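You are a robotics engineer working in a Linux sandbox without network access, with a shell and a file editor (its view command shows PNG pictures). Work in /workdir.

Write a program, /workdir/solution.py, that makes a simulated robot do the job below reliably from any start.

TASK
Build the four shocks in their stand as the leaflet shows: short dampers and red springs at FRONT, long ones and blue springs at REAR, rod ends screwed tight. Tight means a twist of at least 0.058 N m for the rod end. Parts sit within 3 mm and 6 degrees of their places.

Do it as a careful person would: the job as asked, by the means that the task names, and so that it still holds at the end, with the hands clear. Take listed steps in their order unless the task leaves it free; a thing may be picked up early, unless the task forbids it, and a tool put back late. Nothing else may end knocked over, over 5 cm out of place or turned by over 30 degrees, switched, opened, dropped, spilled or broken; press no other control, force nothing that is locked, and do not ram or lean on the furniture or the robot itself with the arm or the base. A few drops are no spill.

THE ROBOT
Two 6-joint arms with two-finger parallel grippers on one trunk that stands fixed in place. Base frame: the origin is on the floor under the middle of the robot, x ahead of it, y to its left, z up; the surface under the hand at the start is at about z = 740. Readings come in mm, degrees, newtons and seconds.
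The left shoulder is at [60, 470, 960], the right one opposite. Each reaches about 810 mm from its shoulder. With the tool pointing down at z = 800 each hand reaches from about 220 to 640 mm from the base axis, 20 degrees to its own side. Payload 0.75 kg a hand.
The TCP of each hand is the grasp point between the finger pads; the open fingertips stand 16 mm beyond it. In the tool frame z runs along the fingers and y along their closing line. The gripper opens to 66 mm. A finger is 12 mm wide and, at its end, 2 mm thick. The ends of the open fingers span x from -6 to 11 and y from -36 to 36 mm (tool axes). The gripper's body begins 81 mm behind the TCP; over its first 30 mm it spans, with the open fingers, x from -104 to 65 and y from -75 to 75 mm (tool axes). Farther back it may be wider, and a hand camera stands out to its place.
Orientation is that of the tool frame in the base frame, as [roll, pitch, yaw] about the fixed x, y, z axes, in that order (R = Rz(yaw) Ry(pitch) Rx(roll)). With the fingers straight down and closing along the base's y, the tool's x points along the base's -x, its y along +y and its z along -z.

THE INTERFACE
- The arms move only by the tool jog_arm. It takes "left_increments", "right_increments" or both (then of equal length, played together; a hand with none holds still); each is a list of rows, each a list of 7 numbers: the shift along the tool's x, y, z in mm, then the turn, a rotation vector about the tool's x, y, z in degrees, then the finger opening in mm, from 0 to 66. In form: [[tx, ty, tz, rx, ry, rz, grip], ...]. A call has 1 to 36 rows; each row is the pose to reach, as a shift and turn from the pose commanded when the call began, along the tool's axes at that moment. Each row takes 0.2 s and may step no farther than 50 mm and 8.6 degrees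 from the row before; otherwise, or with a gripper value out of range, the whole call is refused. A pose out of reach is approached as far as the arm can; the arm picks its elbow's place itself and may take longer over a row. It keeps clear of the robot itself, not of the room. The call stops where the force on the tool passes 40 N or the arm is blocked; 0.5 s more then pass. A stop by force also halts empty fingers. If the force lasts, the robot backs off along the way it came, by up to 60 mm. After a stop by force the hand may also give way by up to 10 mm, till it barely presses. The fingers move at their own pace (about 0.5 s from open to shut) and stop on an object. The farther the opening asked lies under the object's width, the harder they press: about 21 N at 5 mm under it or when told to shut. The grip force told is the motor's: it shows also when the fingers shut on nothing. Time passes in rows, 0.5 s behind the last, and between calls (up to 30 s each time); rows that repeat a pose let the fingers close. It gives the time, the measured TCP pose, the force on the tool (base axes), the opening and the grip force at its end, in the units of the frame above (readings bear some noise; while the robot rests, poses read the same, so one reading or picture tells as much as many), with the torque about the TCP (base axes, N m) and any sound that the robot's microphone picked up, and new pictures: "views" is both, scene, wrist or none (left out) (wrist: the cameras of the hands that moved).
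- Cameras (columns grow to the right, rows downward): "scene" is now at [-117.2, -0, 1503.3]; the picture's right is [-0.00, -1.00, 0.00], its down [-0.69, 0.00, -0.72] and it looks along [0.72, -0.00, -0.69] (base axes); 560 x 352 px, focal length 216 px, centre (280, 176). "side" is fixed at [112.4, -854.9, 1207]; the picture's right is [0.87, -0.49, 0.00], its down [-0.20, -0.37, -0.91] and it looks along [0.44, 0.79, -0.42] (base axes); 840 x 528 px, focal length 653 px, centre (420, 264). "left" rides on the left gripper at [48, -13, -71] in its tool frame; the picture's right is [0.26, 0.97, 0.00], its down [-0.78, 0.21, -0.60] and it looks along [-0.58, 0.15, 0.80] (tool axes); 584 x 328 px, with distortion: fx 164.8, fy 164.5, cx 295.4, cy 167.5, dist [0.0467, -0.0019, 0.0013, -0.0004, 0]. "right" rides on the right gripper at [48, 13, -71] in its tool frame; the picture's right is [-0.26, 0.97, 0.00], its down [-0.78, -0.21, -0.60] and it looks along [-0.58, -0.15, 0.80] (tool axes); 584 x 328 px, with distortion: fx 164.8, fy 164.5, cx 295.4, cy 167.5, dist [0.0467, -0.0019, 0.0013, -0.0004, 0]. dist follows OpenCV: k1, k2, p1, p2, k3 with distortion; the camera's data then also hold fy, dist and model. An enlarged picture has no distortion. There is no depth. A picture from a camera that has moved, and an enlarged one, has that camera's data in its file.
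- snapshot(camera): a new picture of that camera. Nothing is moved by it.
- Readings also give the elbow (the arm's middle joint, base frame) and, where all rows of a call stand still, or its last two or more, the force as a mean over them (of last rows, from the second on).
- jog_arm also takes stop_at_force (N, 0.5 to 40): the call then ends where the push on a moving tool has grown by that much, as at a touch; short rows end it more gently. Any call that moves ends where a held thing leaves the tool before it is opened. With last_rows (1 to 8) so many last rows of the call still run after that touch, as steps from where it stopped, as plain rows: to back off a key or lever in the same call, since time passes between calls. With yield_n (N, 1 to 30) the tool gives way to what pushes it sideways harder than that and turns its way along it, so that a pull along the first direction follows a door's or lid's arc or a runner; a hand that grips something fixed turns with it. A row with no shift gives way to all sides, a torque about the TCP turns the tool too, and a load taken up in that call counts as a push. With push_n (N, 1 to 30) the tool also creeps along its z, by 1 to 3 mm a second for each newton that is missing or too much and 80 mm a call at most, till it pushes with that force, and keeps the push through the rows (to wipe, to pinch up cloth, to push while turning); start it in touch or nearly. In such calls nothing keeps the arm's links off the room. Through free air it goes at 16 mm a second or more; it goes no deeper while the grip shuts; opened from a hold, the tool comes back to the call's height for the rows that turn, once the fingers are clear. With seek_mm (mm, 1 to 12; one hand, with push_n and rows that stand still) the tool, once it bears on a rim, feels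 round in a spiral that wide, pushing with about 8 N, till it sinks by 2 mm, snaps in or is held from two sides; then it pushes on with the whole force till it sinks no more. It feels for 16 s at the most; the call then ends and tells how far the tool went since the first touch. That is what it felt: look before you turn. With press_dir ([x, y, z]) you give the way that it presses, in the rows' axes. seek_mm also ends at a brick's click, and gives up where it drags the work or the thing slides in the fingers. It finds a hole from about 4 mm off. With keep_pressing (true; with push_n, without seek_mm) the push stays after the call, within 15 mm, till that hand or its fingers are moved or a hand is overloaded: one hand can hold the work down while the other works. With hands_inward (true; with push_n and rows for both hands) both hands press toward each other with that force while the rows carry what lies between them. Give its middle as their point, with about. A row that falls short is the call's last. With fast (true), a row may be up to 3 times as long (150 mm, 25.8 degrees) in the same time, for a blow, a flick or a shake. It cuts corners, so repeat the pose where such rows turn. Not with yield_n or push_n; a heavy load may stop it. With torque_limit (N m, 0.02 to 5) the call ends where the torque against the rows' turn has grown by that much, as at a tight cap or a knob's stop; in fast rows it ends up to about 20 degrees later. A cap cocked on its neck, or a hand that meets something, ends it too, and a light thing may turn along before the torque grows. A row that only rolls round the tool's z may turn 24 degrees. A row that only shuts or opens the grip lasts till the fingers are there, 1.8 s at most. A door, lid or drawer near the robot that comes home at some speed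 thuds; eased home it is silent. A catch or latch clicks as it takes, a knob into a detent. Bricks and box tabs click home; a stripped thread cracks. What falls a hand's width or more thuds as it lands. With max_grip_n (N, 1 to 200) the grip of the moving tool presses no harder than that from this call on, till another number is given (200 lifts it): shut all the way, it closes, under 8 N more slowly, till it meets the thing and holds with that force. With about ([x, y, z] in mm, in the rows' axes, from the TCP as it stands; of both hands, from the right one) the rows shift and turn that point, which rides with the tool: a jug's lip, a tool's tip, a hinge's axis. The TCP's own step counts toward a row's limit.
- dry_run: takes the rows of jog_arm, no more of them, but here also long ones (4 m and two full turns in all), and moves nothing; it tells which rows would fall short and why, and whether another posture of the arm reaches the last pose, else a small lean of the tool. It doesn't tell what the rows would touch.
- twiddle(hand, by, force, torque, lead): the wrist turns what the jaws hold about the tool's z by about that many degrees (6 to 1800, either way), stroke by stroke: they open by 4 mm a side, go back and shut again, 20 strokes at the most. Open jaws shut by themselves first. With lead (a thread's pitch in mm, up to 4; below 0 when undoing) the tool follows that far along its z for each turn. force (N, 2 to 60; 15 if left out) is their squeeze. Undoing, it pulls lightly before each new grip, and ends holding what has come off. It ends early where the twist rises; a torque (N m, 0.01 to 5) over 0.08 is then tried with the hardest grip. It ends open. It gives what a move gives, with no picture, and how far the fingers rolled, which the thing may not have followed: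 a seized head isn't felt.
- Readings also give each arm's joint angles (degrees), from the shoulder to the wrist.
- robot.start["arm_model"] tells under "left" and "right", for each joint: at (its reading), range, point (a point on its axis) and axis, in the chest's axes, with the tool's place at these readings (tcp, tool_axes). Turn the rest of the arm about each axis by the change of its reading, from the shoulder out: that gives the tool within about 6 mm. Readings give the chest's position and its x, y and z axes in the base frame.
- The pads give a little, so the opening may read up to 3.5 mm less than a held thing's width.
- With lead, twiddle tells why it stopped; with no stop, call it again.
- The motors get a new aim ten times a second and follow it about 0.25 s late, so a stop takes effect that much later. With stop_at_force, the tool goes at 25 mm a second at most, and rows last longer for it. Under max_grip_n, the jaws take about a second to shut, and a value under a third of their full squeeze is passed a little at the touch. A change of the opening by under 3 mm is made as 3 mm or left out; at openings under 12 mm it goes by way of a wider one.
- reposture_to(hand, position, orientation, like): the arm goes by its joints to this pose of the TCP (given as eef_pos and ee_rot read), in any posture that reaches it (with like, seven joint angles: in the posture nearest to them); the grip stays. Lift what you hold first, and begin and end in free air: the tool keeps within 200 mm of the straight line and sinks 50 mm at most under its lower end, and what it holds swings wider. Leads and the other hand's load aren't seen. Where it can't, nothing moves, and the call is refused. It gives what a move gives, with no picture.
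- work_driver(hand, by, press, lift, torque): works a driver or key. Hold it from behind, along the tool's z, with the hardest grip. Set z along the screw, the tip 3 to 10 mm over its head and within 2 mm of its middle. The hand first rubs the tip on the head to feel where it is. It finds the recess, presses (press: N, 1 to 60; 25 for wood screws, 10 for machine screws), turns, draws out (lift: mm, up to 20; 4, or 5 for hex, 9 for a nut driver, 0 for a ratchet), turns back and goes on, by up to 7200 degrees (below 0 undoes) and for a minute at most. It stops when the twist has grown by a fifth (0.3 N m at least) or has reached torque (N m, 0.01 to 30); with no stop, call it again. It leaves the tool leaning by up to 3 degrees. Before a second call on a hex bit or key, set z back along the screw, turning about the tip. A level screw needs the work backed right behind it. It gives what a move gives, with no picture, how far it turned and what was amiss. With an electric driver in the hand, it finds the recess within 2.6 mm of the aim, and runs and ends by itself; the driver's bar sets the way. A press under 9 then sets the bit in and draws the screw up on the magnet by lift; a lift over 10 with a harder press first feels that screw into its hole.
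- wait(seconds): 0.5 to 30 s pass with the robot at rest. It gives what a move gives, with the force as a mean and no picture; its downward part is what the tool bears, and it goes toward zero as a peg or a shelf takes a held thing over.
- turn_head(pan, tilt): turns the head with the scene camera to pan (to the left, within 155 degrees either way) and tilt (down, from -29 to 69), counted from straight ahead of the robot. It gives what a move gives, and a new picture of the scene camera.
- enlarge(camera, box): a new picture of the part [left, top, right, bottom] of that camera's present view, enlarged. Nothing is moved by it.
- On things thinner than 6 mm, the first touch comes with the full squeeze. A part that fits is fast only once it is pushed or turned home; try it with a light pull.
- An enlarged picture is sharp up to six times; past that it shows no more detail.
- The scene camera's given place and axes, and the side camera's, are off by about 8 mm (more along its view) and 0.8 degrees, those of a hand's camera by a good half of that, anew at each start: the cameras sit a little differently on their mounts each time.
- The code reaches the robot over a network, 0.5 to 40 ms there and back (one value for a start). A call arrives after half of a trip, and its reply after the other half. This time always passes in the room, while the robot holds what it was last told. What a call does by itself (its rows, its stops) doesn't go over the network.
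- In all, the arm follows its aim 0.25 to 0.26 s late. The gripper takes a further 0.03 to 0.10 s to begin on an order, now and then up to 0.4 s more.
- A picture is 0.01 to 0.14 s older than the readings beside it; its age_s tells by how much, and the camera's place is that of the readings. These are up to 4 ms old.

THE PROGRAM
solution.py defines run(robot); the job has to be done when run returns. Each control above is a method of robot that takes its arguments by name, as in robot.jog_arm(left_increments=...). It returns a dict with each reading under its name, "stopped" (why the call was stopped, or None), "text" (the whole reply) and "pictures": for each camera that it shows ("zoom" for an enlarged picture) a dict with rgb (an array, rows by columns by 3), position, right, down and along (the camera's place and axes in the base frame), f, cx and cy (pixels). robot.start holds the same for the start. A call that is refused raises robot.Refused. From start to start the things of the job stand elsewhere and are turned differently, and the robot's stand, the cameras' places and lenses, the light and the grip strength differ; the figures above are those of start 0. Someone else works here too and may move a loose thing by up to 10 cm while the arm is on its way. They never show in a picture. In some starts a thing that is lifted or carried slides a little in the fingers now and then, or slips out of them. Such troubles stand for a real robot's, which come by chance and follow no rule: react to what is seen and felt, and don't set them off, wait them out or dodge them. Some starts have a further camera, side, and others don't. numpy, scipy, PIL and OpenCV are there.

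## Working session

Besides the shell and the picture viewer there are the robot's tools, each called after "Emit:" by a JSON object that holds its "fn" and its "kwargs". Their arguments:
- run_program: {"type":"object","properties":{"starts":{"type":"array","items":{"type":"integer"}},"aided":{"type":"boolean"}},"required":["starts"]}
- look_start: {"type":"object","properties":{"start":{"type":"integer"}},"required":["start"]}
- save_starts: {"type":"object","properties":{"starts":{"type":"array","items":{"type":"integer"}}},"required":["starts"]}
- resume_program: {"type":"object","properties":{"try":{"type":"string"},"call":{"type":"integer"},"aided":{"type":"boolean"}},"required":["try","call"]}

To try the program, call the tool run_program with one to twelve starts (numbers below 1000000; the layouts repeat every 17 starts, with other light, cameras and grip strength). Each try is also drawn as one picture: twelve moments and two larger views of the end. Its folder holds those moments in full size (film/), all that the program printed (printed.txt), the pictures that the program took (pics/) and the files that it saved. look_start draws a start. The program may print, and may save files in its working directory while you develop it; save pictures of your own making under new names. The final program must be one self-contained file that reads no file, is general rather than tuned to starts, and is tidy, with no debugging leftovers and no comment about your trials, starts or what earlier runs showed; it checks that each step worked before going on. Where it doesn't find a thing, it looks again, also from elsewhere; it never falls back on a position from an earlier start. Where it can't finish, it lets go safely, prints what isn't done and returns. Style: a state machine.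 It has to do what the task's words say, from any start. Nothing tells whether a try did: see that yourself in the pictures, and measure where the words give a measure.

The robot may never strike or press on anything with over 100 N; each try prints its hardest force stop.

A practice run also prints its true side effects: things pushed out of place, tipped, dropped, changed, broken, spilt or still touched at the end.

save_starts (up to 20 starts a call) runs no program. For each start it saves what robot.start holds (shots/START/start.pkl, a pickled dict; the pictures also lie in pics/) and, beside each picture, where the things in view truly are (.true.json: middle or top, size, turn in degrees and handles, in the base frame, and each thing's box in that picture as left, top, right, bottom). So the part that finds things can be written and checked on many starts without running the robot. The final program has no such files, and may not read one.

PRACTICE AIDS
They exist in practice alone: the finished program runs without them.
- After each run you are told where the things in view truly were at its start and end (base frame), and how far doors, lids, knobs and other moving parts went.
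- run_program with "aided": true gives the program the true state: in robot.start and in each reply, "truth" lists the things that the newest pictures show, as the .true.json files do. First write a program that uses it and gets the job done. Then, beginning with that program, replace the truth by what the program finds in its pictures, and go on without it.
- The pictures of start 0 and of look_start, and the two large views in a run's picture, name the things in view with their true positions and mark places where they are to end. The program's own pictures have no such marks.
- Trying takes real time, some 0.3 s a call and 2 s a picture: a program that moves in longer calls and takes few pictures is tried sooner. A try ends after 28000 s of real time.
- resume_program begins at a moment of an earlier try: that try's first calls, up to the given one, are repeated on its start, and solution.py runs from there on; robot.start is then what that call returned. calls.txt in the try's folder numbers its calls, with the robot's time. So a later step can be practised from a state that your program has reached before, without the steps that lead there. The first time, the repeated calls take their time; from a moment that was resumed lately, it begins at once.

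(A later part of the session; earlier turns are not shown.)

```bash
cd /workdir; grep -a "^S \|^    (\|^screwed\|^seated\|^cupoff\|^first\|CRASH\|TROUB" runs/076_start130/notes.txt | cut -c1-230
```

```text
first (-0.3,-1.8,-0.4) 12.6
S 0 1 0 7.8 max (1.3,1.9,1.6) end (-0.2,-1.4,-0.8) model err (1.0,0.3,-0.4) bias (0.0,0.0,0.0)
    (0.5,0.8,0.6,1.1,1.3,1.1,1.0,0.9,1.2,0.7,1.0,0.3,0.3,-0.2) (-0.7,-1.0,-1.1,-0.7,-0.7,-0.9,-1.4,-0.9,-1.5,-1.6,-1.7,-1.6,-1.9,-1.4) (-1.4,-1.4,-1.4,-1.6,-1.4,-1.4,-1.4,-0.8,-1.1,-0.9,-0.8,-0.7,-0.8,-0.8)
S 1 1 0 12.6 max (1.4,4.2,3.0) end (-0.0,-3.2,2.8) model err (0.6,0.5,-0.2) bias (0.0,0.0,0.0)
    (1.0,1.1,1.4,1.0,0.9,1.3,1.2,0.5,0.9,0.7,0.0,0.0,-0.2,-0.0) (-1.3,-1.6,-2.3,-2.1,-2.8,-2.9,-3.1,-3.6,-4.1,-4.2,-3.9,-3.3,-3.1,-3.2) (2.8,2.8,2.8,2.7,2.6,2.6,2.8,2.9,2.8,3.0,2.7,2.8,2.8,2.8)
S 2 1 0.50 6.9 max (1.2,1.3,3.2) end (-1.1,-0.0,3.1) model err (0.8,0.2,-0.5) bias (-2.3,5.1,-8.0)
S 3 1 0.50 12.6 max (0.6,1.3,1.0) end (0.4,0.1,0.9) model err (0.7,0.2,-0.5) bias (-1.8,3.0,-6.1)
S 4 1 0.80 6.9 max (1.0,1.2,2.0) end (-0.7,0.1,2.0) model err (0.8,-0.0,-0.4) bias (-1.7,5.0,-8.0)
S 5 1 0.80 12.6 max (1.3,1.4,2.4) end (0.1,-0.0,2.0) model err (0.7,0.2,-0.5) bias (-4.1,2.7,-8.0)
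S 6 3 0.70 7.2 max (1.0,1.0,0.6) end (-0.3,-0.2,0.6) model err (0.7,0.2,-0.4) bias (-1.3,2.0,-1.6)
S 7 3 0.70 12.6 max (0.5,1.2,0.6) end (0.0,0.3,-0.0) model err (0.7,0.3,-0.5) bias (-0.0,2.3,0.0)
S 8 1 0 7.2 max (1.8,2.0,0.6) end (1.1,-1.1,0.6) model err (0.9,0.2,-0.4) bias (0.0,0.0,0.0)
S 9 1 0 12.6 max (0.8,2.4,0.6) end (-0.1,-2.3,-0.1) model err (0.7,0.4,-0.6) bias (0.0,0.0,0.0)
S 10 1 0.50 7.2 max (1.0,1.1,1.3) end (-0.2,-0.7,1.3) model err (0.7,0.0,-0.6) bias (-2.4,2.1,-5.4)
S 11 1 0.50 12.6 max (0.7,1.0,0.7) end (-0.7,0.0,0.6) model err (0.7,-0.1,-0.6) bias (-1.2,2.9,-3.0)
S 12 1 0.80 7.5 max (0.7,0.7,1.2) end (-0.0,0.1,-0.6) model err (0.8,0.3,-0.3) bias (-1.2,1.7,0.0)
S 13 1 0.80 12.6 max (1.2,1.0,0.6) end (-0.1,-0.1,0.5) model err (0.7,0.1,-0.4) bias (-1.3,3.0,-3.5)
S 14 3 0.70 7.2 max (1.1,0.8,0.7) end (-0.0,-0.5,0.7) model err (0.7,0.0,-0.3) bias (-1.6,1.8,-1.5)
S 15 3 0.70 12.6 max (1.0,1.1,0.6) end (-0.5,0.4,0.6) model err (0.7,0.3,-0.4) bias (-0.5,1.8,-0.9)
S 16 1 0.60 7.2 max (1.6,1.3,1.6) end (-0.9,-0.7,1.6) model err (0.5,0.1,-0.3) bias (-2.6,3.9,-8.0)
S 17 1 0.60 12.6 max (0.6,0.8,0.5) end (-0.1,0.1,-0.2) model err (0.7,0.3,-0.5) bias (0.5,2.5,0.0)
S 18 1 0.60 7.5 max (0.7,0.7,0.3) end (-0.4,-0.1,0.3) model err (0.5,0.3,-0.5) bias (-1.3,1.8,-0.8)
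S 19 1 0.60 12.6 max (0.6,1.0,0.3) end (0.1,-0.1,0.3) model err (0.6,0.3,-0.5) bias (-0.0,2.4,-1.0)
S 20 1 0.60 7.2 max (0.9,0.5,0.6) end (0.0,-0.3,0.6) model err (0.7,0.2,-0.4) bias (-1.3,1.7,-2.7)
S 21 1 0.60 12.6 max (0.7,1.3,1.0) end (-0.3,-0.2,-0.5) model err (0.6,0.0,-0.3) bias (0.8,2.6,0.0)
S 22 1 0.60 7.2 max (0.8,1.2,0.9) end (-0.3,-0.3,0.9) model err (0.7,0.3,-0.5) bias (-1.6,2.3,-4.1)
screwed 23 -10.5 9 7 1 0 -1 -3 0 1 -1 -3 1 6 5 5 7 4 5 2 5 6 14 10 
seated 1.00 0.88 (-0.2,-0.6,0.3) 0.31
cupoff 0.89 0.68
```

```bash
cd /workdir && ls && wc -l src/*.py && cat dev/t71.py && cat dev/opt.py
```

```text
__pycache__
build.sh
dev
exp
final.py
keep
mont.py
nt.sh
pics
runs
sh.py
shots
solution.py
src
start0
tq.sh
v
   100 src/a_geom.py
   254 src/b_view.py
   479 src/c_arm.py
   253 src/d_parts.py
   152 src/d_sight.py
   217 src/e_bench.py
   339 src/f_plan.py
   575 src/g_job.py
  2369 total
def _turn(self, path, rows):
    j=DEV['job']; part=j.hop.part; n=DEV['ns']=DEV.get('ns',-1)+1
    mode=(n//2)%4; rows=[1,1,1,3][mode] if n<16 else 1; gain=[0,.5,.8,.7][mode] if n<16 else 0.6
    commands = self.leading(path, 0)[0]; bias=np.zeros(3); eye=part.at(part.waist); out=[]
    for k in range(0, len(commands), rows):
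        piece=[self.forward(q) for q,_ in commands[k:k+rows]]
        self.send([(self.inverse(p+bias,R),0) for p,R in piece])
        offset=self.spot(PAD)-eye; out.append(offset)
        bias=np.clip(bias-gain*np.r_[offset[:2],max(offset[2],0)],-8,8)
        if k+rows>=len(commands) or DEV.get('x'):
            v=self.look(1.01); p,R=self.camera(); t=rotvec(v.R@R.T); true=v.p-p+np.cross(np.radians(t),self.spot(PAD)-p)
            note('S',n,rows,gain,'%.1f'%self.gap,'max',np.abs(out).max(0),'end',offset,'model err',true,'bias',bias)
            if n<2: note('   ',np.array(out)[:,0],np.array(out)[:,1],np.array(out)[:,2])
        yield azimuth(self.pose()[1])
Arm.turn=_turn
UNTIL=19
RESUME='/workdir/runs/071_start130/ck19.pkl'
```

```bash
cd /workdir && cat src/c_arm.py
```

```text
# ---------------------------------------------------------------- arms

LIGHT_GRIP, FULL_GRIP = 7.0, 200.0    # N
EMPTY = 1.0    # shut fingers with a smaller gap hold nothing


class Arm:
    """One arm: its kinematics, their calibration, and moves that allow for the joints' friction.

    Joint vectors hold waist, shoulder, elbow, forearm roll, wrist pitch and wrist roll.
    """

    # Standard errors of the joint zeros, the camera's seat, the base's place, the links' flex and the base's tilt.
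    DOUBT = np.r_[[3.0] * 6, [4.0] * 3, [0.5] * 3, 50.0, 50.0, 10.0, [1.0] * 3, 0.3, 0.3]
    # Per joint: lag = sag + sag per load + direction * (play + play per load), and how far each term is in doubt.
    FRICTION = np.array([[0, 0, 0.15, 0], [0, -1.65, 0.15, 1.15], [0, -0.3, 0.2, 0.2],
                         [0, -0.8, 0.2, 0.1], [0, -0.3, 0.2, 0.1], [0, 0, 0.2, 0]])
    FRICTION_DOUBT = np.outer([0.05, 0.3, 0.15, 0.12, 0.12, 0.08], [0.7, 1.0, 0.5, 0.7])

    def __init__(self, robot, side):
        self.robot, self.side = robot, side
        start = robot.start
        model = start["arm_model"][side]
        used = [0, 1, 3, 4, 5, 6]
        shoulder, elbow, wrist = np.array(model["point"])[[1, 3, 5]]
        self.shoulder = shoulder + start["chest position"]
        self.lengths = norm(np.array([elbow - shoulder, wrist - elbow, model["tcp"] - wrist]))
        bend = angle(elbow - shoulder, Z) * np.sign((elbow - shoulder)[:2] @ (wrist - shoulder)[:2]) - model["at"][1]
        self.mirror = model["axis"][0][2]
        self.signs = np.array([self.mirror, 1, 1, self.mirror, 1, self.mirror])
        self.zeros = np.array([0, bend, -bend, 0, 0, 0])
        self.limits = np.array(model["range"])[used] + self.zeros[:, None]
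        self.limits[2, 0], self.limits[4, 0] = 4.0, 2.0
        self.used = used
        self.calibration = np.zeros(len(self.DOUBT))
        self.sightings = []
        self.held, self.adrift = None, True
        self.drift = np.zeros(6)
        self.read(start)
        self.aim = self.forward(self.q)
        self.grip, self.force = self.gap, FULL_GRIP
        camera, (p, R) = View(start["pictures"][side]), self.aim
        self.camera_seat = R.T @ (camera.p - p), R.T @ camera.R
        self.friction = self.FRICTION.copy()
        self.friction_doubt = np.array([np.diag(row ** 2) for row in self.FRICTION_DOUBT])

    # --- kinematics as the motors read them

    def chain(self, q):
        upper = rot_z(q[..., 0]) @ rot_y(q[..., 1])
        fore = upper @ rot_y(q[..., 2])
        R = fore @ rot_z(q[..., 3]) @ rot_y(q[..., 4]) @ rot_z(q[..., 5])
        elbow = self.shoulder + self.lengths[0] * upper[..., 2]
        wrist = elbow + self.lengths[1] * fore[..., 2]
        return elbow, wrist, wrist + self.lengths[2] * R[..., 2], R

    def forward(self, q):
        return self.chain(q)[2:]

    def inverse(self, p, R):
        a, b, c = self.lengths
        d = p - c * R[..., 2] - self.shoulder
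        elbow = np.degrees(np.arccos(np.clip((dot(d, d) - a * a - b * b) / (2 * a * b), -1, 1)))
        waist = atan2(d[..., 1], d[..., 0])
        shoulder = atan2(norm(d[..., :2]), d[..., 2]) - atan2(b * sin(elbow), a + b * cos(elbow))
        M = (rot_z(waist) @ rot_y(shoulder + elbow)).mT @ R
        return stack(waist, shoulder, elbow, atan2(M[..., 1, 2], M[..., 0, 2]),
                     atan2(norm(M[..., :2, 2]), M[..., 2, 2]), atan2(M[..., 2, 1], -M[..., 2, 0]))

    def load(self, q):
        """Gravity's lever on each joint, about 1 at full stretch."""
        elbow, wrist, p, R = self.chain(q)
        out, middle, moment = heading(q[..., 0]), (wrist + p) / 2, np.cross(R[..., 2], -Z)
        return stack(0, dot(middle - self.shoulder, out) / 600, dot(middle - elbow, out) / 350,
                     dot(moment, unit(wrist - elbow)), dot(moment, (R @ rot_z(-q[..., 5]))[..., 1]), 0)

    # --- calibrated kinematics

    def flex(self, q, c):
        return c[:6] + np.r_[0, c[15], c[16], c[17], c[17], 0] * self.load(q)

    def to_world(self, p, c):
        return self.shoulder + (p - self.shoulder) @ rot([c[18], c[19], 0]).T + c[12:15] - MAT_HEIGHT * Z

    def model_pose(self, q, c):
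        p, R = self.forward(q + self.flex(q, c))
        return self.to_world(p, c), rot([c[18], c[19], 0]) @ R

    def camera_in_tool(self, c=None):
        c = self.calibration if c is None else c
        return self.camera_seat[0] + c[6:9], rot(c[9:12]) @ self.camera_seat[1]

    def pose(self):
        """The hand's true pose in the world."""
        p, R = self.model_pose(self.q, self.calibration)
        return p + self.drift[:3], rot(self.drift[3:]) @ R

    def camera(self):
        (p, R), (seat, axes) = self.pose(), self.camera_in_tool()
        return p + R @ seat, R @ axes

    def joints(self, p, R):
        """The joint readings at which the hand truly has this pose."""
        c = self.calibration
        tilt = rot([c[18], c[19], 0]).T
        place = self.shoulder + (p - self.drift[:3] + MAT_HEIGHT * Z - c[12:15] - self.shoulder) @ tilt.T
        q = self.inverse(place, tilt @ rot(-self.drift[3:]) @ R)
        return q - self.flex(q - c[:6], c)

    def links(self, q):
        """Points along the arm's two links, in the world."""
        elbow, wrist = self.chain(q)[:2]
        return self.to_world(np.r_[np.linspace(self.shoulder, elbow, 6), np.linspace(elbow, wrist, 8)], self.calibration)

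    def margin(self, q):
        """Degrees left to the nearest joint limit or singular posture."""
        return np.minimum(q - self.limits[:, 0], self.limits[:, 1] - q).min(-1)

    def calibrate(self):
        def misfit(c):
            seat, axes = self.camera_in_tool(c)
            rows = [c / self.DOUBT]
            for q, seen_p, seen_R, errors in self.sightings:
                p, R = self.model_pose(q, c)
                rows.append(np.r_[seen_p - p - R @ seat, rotvec(seen_R @ (R @ axes).T)]
                            / np.hypot(errors, [0.3, 0.3, 0.3, 0.08, 0.08, 0.08]))
            return np.concatenate(rows)

        fit = least_squares(misfit, self.calibration, loss="soft_l1", f_scale=2.0, x_scale=self.DOUBT, max_nfev=15)
        self.calibration, self.drift = fit.x, np.zeros(6)

    # --- readings and pictures

    def read(self, reply):
        """Takes the joint angles from a reply, made finer by the pose that it gives."""
        q = np.array(reply[self.side + "_joint angles"])[self.used] * self.signs + self.zeros
        seen_p = np.array(reply[self.side + "_eef_pos"])
        seen_R = Rotation.from_euler("xyz", reply[self.side + "_ee_rot"], degrees=True).as_matrix()

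        def misfit(joints):
            p, R = self.forward(joints)
            return np.r_[(seen_p - p) / 0.06, rotvec(seen_R @ R.T) / 0.04, (q - joints) / 0.04]

        error = misfit(q)
        slope = np.array([error - misfit(q + 0.01 * e) for e in np.eye(6)]).T / 0.01
        self.q = q + np.linalg.lstsq(slope, error, rcond=None)[0]
        self.gap = reply[self.side + "_finger_gap"]
        self.reply = reply

    def placed(self, picture, mat=None):
        """The picture as a view in the world; the pose read with it brings the joints up to date."""
        view = View(picture, mat)
        R = view.R @ self.camera_seat[1].T
        p = view.p - R @ self.camera_seat[0]
        self.q = self.q + wrap(self.inverse(p, R) - self.inverse(*self.forward(self.q)))
        view.p, view.R = self.camera()
        self.hide_fingers(view)
        return view

    def hide_fingers(self, view):
        p, R = self.pose()
        for finger in finger_points(self.gap, zs=(16, 0, -20, -40, -54)):
            view.block(finger @ R.T + p, 0.6 * view.scale(p))

    def look(self, doubt=1.0):
        """A wide picture; where it shows the grid, the hand's pose is corrected by it."""
        view = self.placed(self.robot.snapshot(camera=self.side)["pictures"][self.side])
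        view.errors = GridLocator(view).locate(doubt)
        if view.errors is not None and doubt <= 1:
            p, R = self.camera()
            known = np.array([0.6, 0.6, 0.6, 0.15, 0.15, 0.15]) ** 2
            gain = known / (known + view.errors ** 2)
            turn = gain[3:] * rotvec(view.R @ R.T)
            shift = gain[:3] * (view.p - p) + np.cross(np.radians(turn), self.pose()[0] - p)
            self.drift = self.drift + np.r_[shift, turn]
            view.p, view.R = self.camera()
        return view

    def enlarged(self, wide, middle, half):
        middle = np.clip(middle, half, wide.size - half)
        box = [int(round(x)) for x in np.r_[middle - half, middle + half]]
        return self.placed(self.robot.enlarge(camera=self.side, box=box)["pictures"]["zoom"], wide.mat).lit_like(wide)

    def zoom(self, wide, points, margin=6.0, most=6.0):
        """An enlarged picture that holds these world points with a margin (mm) round them."""
        points = np.atleast_2d(points)
        wide.p, wide.R = self.camera()
        local = (points - wide.p) @ wide.R
        uv = wide.pixels(local)
        pad = margin * wide.focal[0] / max(local[:, 2].min(), 20.0)
        middle = (uv.min(0) + uv.max(0)) / 2
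        half = wide.size / 2 * np.clip(((np.ptp(uv, axis=0) + 2 * pad) / wide.size).max(), 1 / most, 0.9)
        view = self.enlarged(wide, middle, half)
        view.demand = 0.25
        return view

    def panorama(self, power=4.2):
        """The half of the wide view that the shut fingers leave free, stitched from enlarged pictures."""
        wide = self.placed(self.robot.snapshot(camera=self.side)["pictures"][self.side])
        focal, half = power * wide.focal[0], wide.size / (2 * power)
        size = (focal * np.array([3.0, 1.1])).astype(int)
        lens = np.array([[focal, 0, 1.5 * focal], [0, focal, focal], [0, 0, 1]])
        rgb, best = np.zeros((size[1], size[0], 3), np.float32), np.zeros(size[::-1], np.uint8)
        inland = np.minimum.outer(*(np.minimum(np.arange(n), np.arange(n)[::-1]) for n in wide.size[::-1])).astype(np.uint8)
        for v in np.linspace(half[1], wide.centre[1] - 0.5 * half[1], 3):
            for u in np.linspace(1.25 * half[0], wide.size[0] - 1.25 * half[0], 5):
                tile = self.enlarged(wide, np.array([u, v]), half)
                (fx, fy), (cx, cy) = tile.focal, tile.centre
                warp = lens @ self.camera()[1].T @ tile.R @ np.linalg.inv([[fx, 0, cx], [0, fy, cy], [0, 0, 1]])
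                depth = cv2.warpPerspective(inland, warp, size)
                rgb[depth > best] = cv2.warpPerspective(tile.rgb, warp, size)[depth > best]
                best = np.maximum(best, depth)
        p, R = self.camera()
        view = View(dict(rgb=rgb, f=focal, cx=lens[0, 2] + 0.5, cy=lens[1, 2] + 0.5, position=p,
                         right=R[:, 0], down=R[:, 1], along=R[:, 2]), wide.mat)
        view.blocked[best < 2] = 255
        self.hide_fingers(view)
        view.errors = GridLocator(view).locate(1.0)
        view.rgb = cv2.convertScaleAbs(view.rgb)
        return view

    # --- moves

    def lag_terms(self, q, direction):
        load = self.load(q)
        return np.c_[np.ones(6), load, direction, direction * np.abs(load)]

    def lag(self, q, direction):
        """How far the command has to lead the joints while they slide that way (0: stay put)."""
        return (self.friction * self.lag_terms(q, direction)).sum(1)

    def jitter(self):
        """Standard error, in each joint, of the aim that the motors get."""
        p, R = self.forward(self.q)
        shaken = [self.inverse(p + 0.3 * e, R) for e in np.eye(3)] + [self.inverse(p, rot(0.25 * e) @ R) for e in np.eye(3)]
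        return norm(wrap(np.array(shaken) - self.inverse(p, R)).T)

    def learn_friction(self, lag, direction, pushed):
        terms, jitter = self.lag_terms(self.q, direction), self.jitter()
        for j in np.flatnonzero(pushed):
            doubt = self.friction_doubt[j] + np.diag((0.06 * self.FRICTION_DOUBT[j]) ** 2)
            variance = terms[j] @ doubt @ terms[j] + jitter[j] ** 2 + 0.06 ** 2
            surprise = lag[j] - self.friction[j] @ terms[j]
            gain = doubt @ terms[j] / (variance * max(1.0, surprise ** 2 / variance / 4))
            self.friction[j] += gain * surprise
            self.friction_doubt[j] = doubt - np.outer(gain, terms[j] @ doubt)

    def send(self, commands):
        """Plays (joints, opening) commands, one a row, with rows put between those too far apart."""
        poses, (p0, R0) = [], self.aim
        for q, grip in commands:
            p, R = self.forward(np.clip(q, self.limits[:, 0] + 0.05, self.limits[:, 1] - 0.05))
            turn = rotvec(R0.T @ R)
            steps = int(max(norm(p - p0) / 48, norm(turn) / 8.4)) + 1
            poses += [(p0 + (p - p0) * k / steps, R0 @ rot(turn * k / steps), grip) for k in range(1, steps + 1)]
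            p0, R0 = p, R
        while poses:
            count = len(poses) if len(poses) <= 36 else min(36, len(poses) - 6)
            (p0, R0), batch, poses = self.aim, poses[:count], poses[count:]
            far = [k for k, pose in enumerate(batch) if norm(rotvec(R0.T @ pose[1])) > 150]
            if far:
                batch, poses = batch[:far[0]], batch[far[0]:] + poses
            rows = [[*map(float, np.r_[R0.T @ (p - p0), rotvec(R0.T @ R)]), min(float(grip), 66.0)] for p, R, grip in batch]
            reply = self.robot.jog_arm(**{self.side + "_increments": rows})
            self.aim, self.grip = batch[-1][:2], batch[-1][2]
            self.read(reply)
            p, R = self.forward(self.q)
            if reply["stopped"] or norm(p - self.aim[0]) > 70 or norm(rotvec(R @ self.aim[1].T)) > 14:
                self.aim, self.adrift = (p, R), True
                raise Trouble(f"the {self.side} arm was held up: {reply['stopped'] or 'it fell short'}")

    def anchor(self, q):
        """Goes to a posture by an absolute command, after which the aim is known exactly."""
        p, R = self.forward(q)
        joints = np.zeros(7)
        joints[self.used] = (q - self.zeros) * self.signs
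        self.read(self.robot.reposture_to(hand=self.side, position=p.tolist(), like=joints.tolist(),
                                          orientation=Rotation.from_matrix(R).as_euler("xyz", degrees=True).tolist()))
        self.aim, self.adrift = (p, R), False

    def regain(self):
        """After a stop the aim is not known: lifts the hand clear and anchors it there."""
        if self.adrift:
            self.shift(45 * Z)
            self.anchor(self.q + self.lag(self.q, np.zeros(6)))

    def leading(self, path, grip):
        """The commands that draw the joints along these postures, and the way in which each joint slides last."""
        commands, last, direction = [], self.q, np.zeros(6)
        for q in path:
            step = q - last
            moving = np.abs(step) > 0.02
            direction = np.where(moving, np.sign(step), direction)
            last = np.where(moving, q, last)
            commands.append((q + self.lag(q, direction), grip))
        return commands, direction

    def glide(self, path, grip=None, dwell=3, free=True):
        """Follows a list of joint postures and ends with the command in the middle of the joints' play."""
        grip = self.grip if grip is None else grip
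        (commands, direction), goal = self.leading(path, grip), path[-1]
        self.send(commands + commands[-1:] * dwell + [(goal + self.lag(goal, np.zeros(6)), grip)])
        if free:
            self.learn_friction(commands[-1][0] - self.q, direction, (direction != 0) & (np.abs(self.q - goal) < 2.5))

    def relax(self):
        """Takes off whatever force the hand exerts."""
        self.send([(self.q + self.lag(self.q, np.zeros(6)), self.grip)])

    def line(self, poses, step=25.0, start=None):
        """Joint postures along straight pieces through these poses."""
        path, (p0, R0) = [], start or self.pose()
        for p, R in poses:
            turn = rotvec(R0.T @ R)
            steps = int(max(norm(p - p0) / step, norm(turn) / min(7.0, step))) + 1
            path += [self.joints(p0 + (p - p0) * k / steps, R0 @ rot(turn * k / steps)) for k in range(1, steps + 1)]
            p0, R0 = p, R
        return path

    def sweep(self, q0, q1):
        """Postures along a straight line in the joints."""
        steps = int(max(np.abs(q1 - q0) / [3.5, 3.5, 4, 5, 5, 6.5])) + 1
        return [q0 + (q1 - q0) * k / steps for k in range(1, steps + 1)]

    def cone(self, point, pad, R, turn):
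        """Postures, as far as the arm reaches, that turn the tool from R round the upright with the pad on the point."""
        attitudes = rot_z(np.linspace(0, turn, int(abs(turn) / 7) + 2)[1:]) @ R
        postures = (self.joints(point - turned @ pad, turned) for turned in attitudes)
        return list(itertools.takewhile(lambda q: self.margin(q) > 0, postures)) or [self.q]

    def twist(self, readings=0):
        """The torque (N m) against a turn round the tool's z: as last read, or the mean with so many more readings."""
        torques = [self.reply[self.side + "_wrist_torque"]]
        for _ in range(readings):
            self.squeeze(self.grip, 1)
            torques.append(self.reply[self.side + "_wrist_torque"])
        twisted(self, [-dot(torque, self.forward(self.q)[1][:, 2]) for torque in torques])
        return -dot(np.mean(torques, 0), self.forward(self.q)[1][:, 2])

    def turn(self, path, rows):
        """Turns what the fingers hold along the path, so many rows at a time; yields the hand's azimuth after each piece."""
        commands = self.leading(path, 0)[0]
        for k in range(0, len(commands), rows):
            self.send(commands[k:k + rows])
            yield azimuth(self.pose()[1])

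    def bulk(self):
        """Points over the hand and what it holds, in the tool's frame."""
        return np.concatenate([gripper_points(self.gap)] + ([self.held.in_hand()] if self.held else []))

    def body(self, q):
        """Points over the links, the hand and what it holds, in the world."""
        p, R = self.model_pose(q, self.calibration)
        return np.r_[self.bulk() @ R.T + p, self.links(q)]

    def berth(self, other, p, R):
        """How near this arm comes to the other one on its way to that pose."""
        busy = cKDTree(other.body(other.q))
        return min(busy.query(self.body(q))[0].min() for q in self.sweep(self.q, self.joints(p, R))[::-2])

    def over(self, p, R, ceiling):
        """The place straight over p at which the hand and what it holds clear the ceiling."""
        return p + max(ceiling - p[2] - (self.bulk() @ R[2]).min(), 0) * Z

    def rise(self, ceiling):
        p, R = self.pose()
        if self.over(p, R, ceiling)[2] > p[2] + 4:
            self.move(self.over(p, R, ceiling), R)

    def swing(self, p, R, ceiling, walls, grip=None):
        """Goes to a pose by the joints, with the shoulder raised wherever the way would dip under the ceiling or meet a wall."""
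        path, bulk = np.array(self.sweep(self.q, self.joints(p, R))), self.bulk()
        raised = np.zeros(len(path))
        for k, q in enumerate(path[:-1]):
            spare = min(20, 7 * (k + 1), 7 * (len(path) - 1 - k))
            while raised[k] < 40:
                place, axes = self.model_pose(q - raised[k] * np.eye(6)[1], self.calibration)
                points = bulk @ axes.T + place
                if points[:, 2].min() > ceiling + spare - 3 and walls.clearance(points) > spare / 2:
                    break
                raised[k] += 1
        apart = np.abs(np.subtract.outer(*[np.arange(len(path))] * 2))
        path[:-1, 1] -= (raised - 3 * apart).max(1)[:-1]
        self.glide(list(path), grip)

    def move(self, p, R, grip=None, step=25.0, free=True):
        self.glide(self.line([(p, R)], step), grip, free=free)

    def settle(self, p, R, within=0.4, tries=6, point=np.zeros(3), weights=(1, 1, 0.5)):
        """Corrects the pose until that point of the tool is within so many mm of its place."""
        for attempt in range(tries + 1):
            now_p, now_R = self.pose()
            error = norm((p + R @ point - now_p - now_R @ point) * weights)
            if attempt == tries or error < within and norm(rotvec(R @ now_R.T)) < 1.0:
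                return error
            self.move(p, R)

    def squeeze(self, opening, rows=2):
        """Works the fingers alone; returns the gap that they come to."""
        self.read(self.robot.jog_arm(**{self.side + "_increments": [[0.0] * 6 + [min(float(opening), 66.0)]] * rows}))
        self.grip = opening
        return self.gap

    def limit_grip(self, force):
        """Has the fingers press no harder than that from now on."""
        if force != self.force:
            self.read(self.robot.jog_arm(**{self.side + "_increments": [[0.0] * 6 + [float(self.grip)]] * 2}, max_grip_n=force))
            self.force = force

    def spot(self, point):
        """Where that point of the tool is in the world."""
        p, R = self.pose()
        return p + R @ point

    def shift(self, step):
        """Shifts the command without turning it, which keeps the aim steady."""
        p, R = self.aim
        self.send([(self.inverse(p + step, R), self.grip)])

    def lower(self, point, entry, R, depth, lead=0.0):
        """Lowers a point of the tool onto entry and up to depth beyond it; returns how deep it got.

        The steps keep within the fan of directions in which no joint has to turn back; lead starts them farther out.
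        """
        out = unit((entry - self.shoulder) * [1, 1, 0])
        side = np.cross(Z, out)
        elbow, wrist = self.chain(self.joints(entry - R @ point, R))[:2]
        least, most = (link[2] / dot(link, out) for link in (wrist - elbow, wrist - self.shoulder))
        slant = min(-0.05, most - 0.15)
        start = entry - R @ point + 16 * (Z - slant * out) + lead * out - 2.8 * side
        for _ in range(3):
            self.move(start + 8 * (Z - slant * out) - 3 * side, R)
            q = self.joints(start, R)
            sliding = np.sign(q - self.q) * [0, 0, 0, 1, 1, 1] + [1, 1, 1, 0, 0, 0]
            self.send([(q + self.lag(q, sliding), self.grip)] * 2)
            wide = dot(self.spot(point) - entry, out + slant * Z) - lead
            note("wide", wide)
            if -1.3 < wide < 2.5:
                break
            start = start - 0.8 * (wide - 0.4) * out
        parked, last_aside, stalled, lowest = False, np.inf, 0.0, np.inf
        while True:
            offset = self.spot(point) - entry
            trace(offset @ np.array([out, side, Z]).T)
            height, aside = offset[2], -dot(offset, side)
            if height < lowest - 0.4:
                lowest, stalled = height, 0.0
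            if height < -depth or stalled > (4.5 if height < 2 else 9):
                return -height
            down = np.clip(0.3 * abs(height), 1.0, 2.5)
            wide = dot(offset, out) + slant * max(height, 0)
            outward = np.clip((slant * down - 0.45 * (wide - 0.2)) * (height > 0), (least - 0.15) * down, most * down)
            if parked or height < 0.5:
                sideways = 0.0
            elif aside < 0.65:
                parked, sideways = True, -1.3
            else:
                sideways = np.clip(0.5 * (aside - 0.3), 0.2, 1.6) + 0.25 * (last_aside - aside < 0.1)
            self.shift(outward * out + sideways * side - down * Z)
            last_aside, stalled = aside, stalled + down

    def touch_down(self):
        """Lowers the hand step by step till it comes no farther, and takes its weight off."""
        heights = []
        while len(heights) < 7 or heights[-7] - heights[-1] > 3:
            self.shift(-2.5 * Z)
            heights.append(self.pose()[0][2])
        self.relax()

    def coax(self, point, entry, R, depth):
        """Works a tapered tip that has caught in its slot's mouth on in, turning it to and fro under a light push."""
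        for turn in (5, -5, 9, -9):
            offset, turned = self.spot(point) - entry, rot_z(turn) @ R
            self.move(entry + offset * [-0.5, -0.5, 1] - 6 * Z - turned @ point, turned, free=False)
            note("coax", self.spot(point) - entry)
            if self.spot(point)[2] < entry[2] - 6:
                self.move(entry - (depth + 2) * Z - R @ point, R, free=False)
                break
        return (entry - self.spot(point))[2]
```

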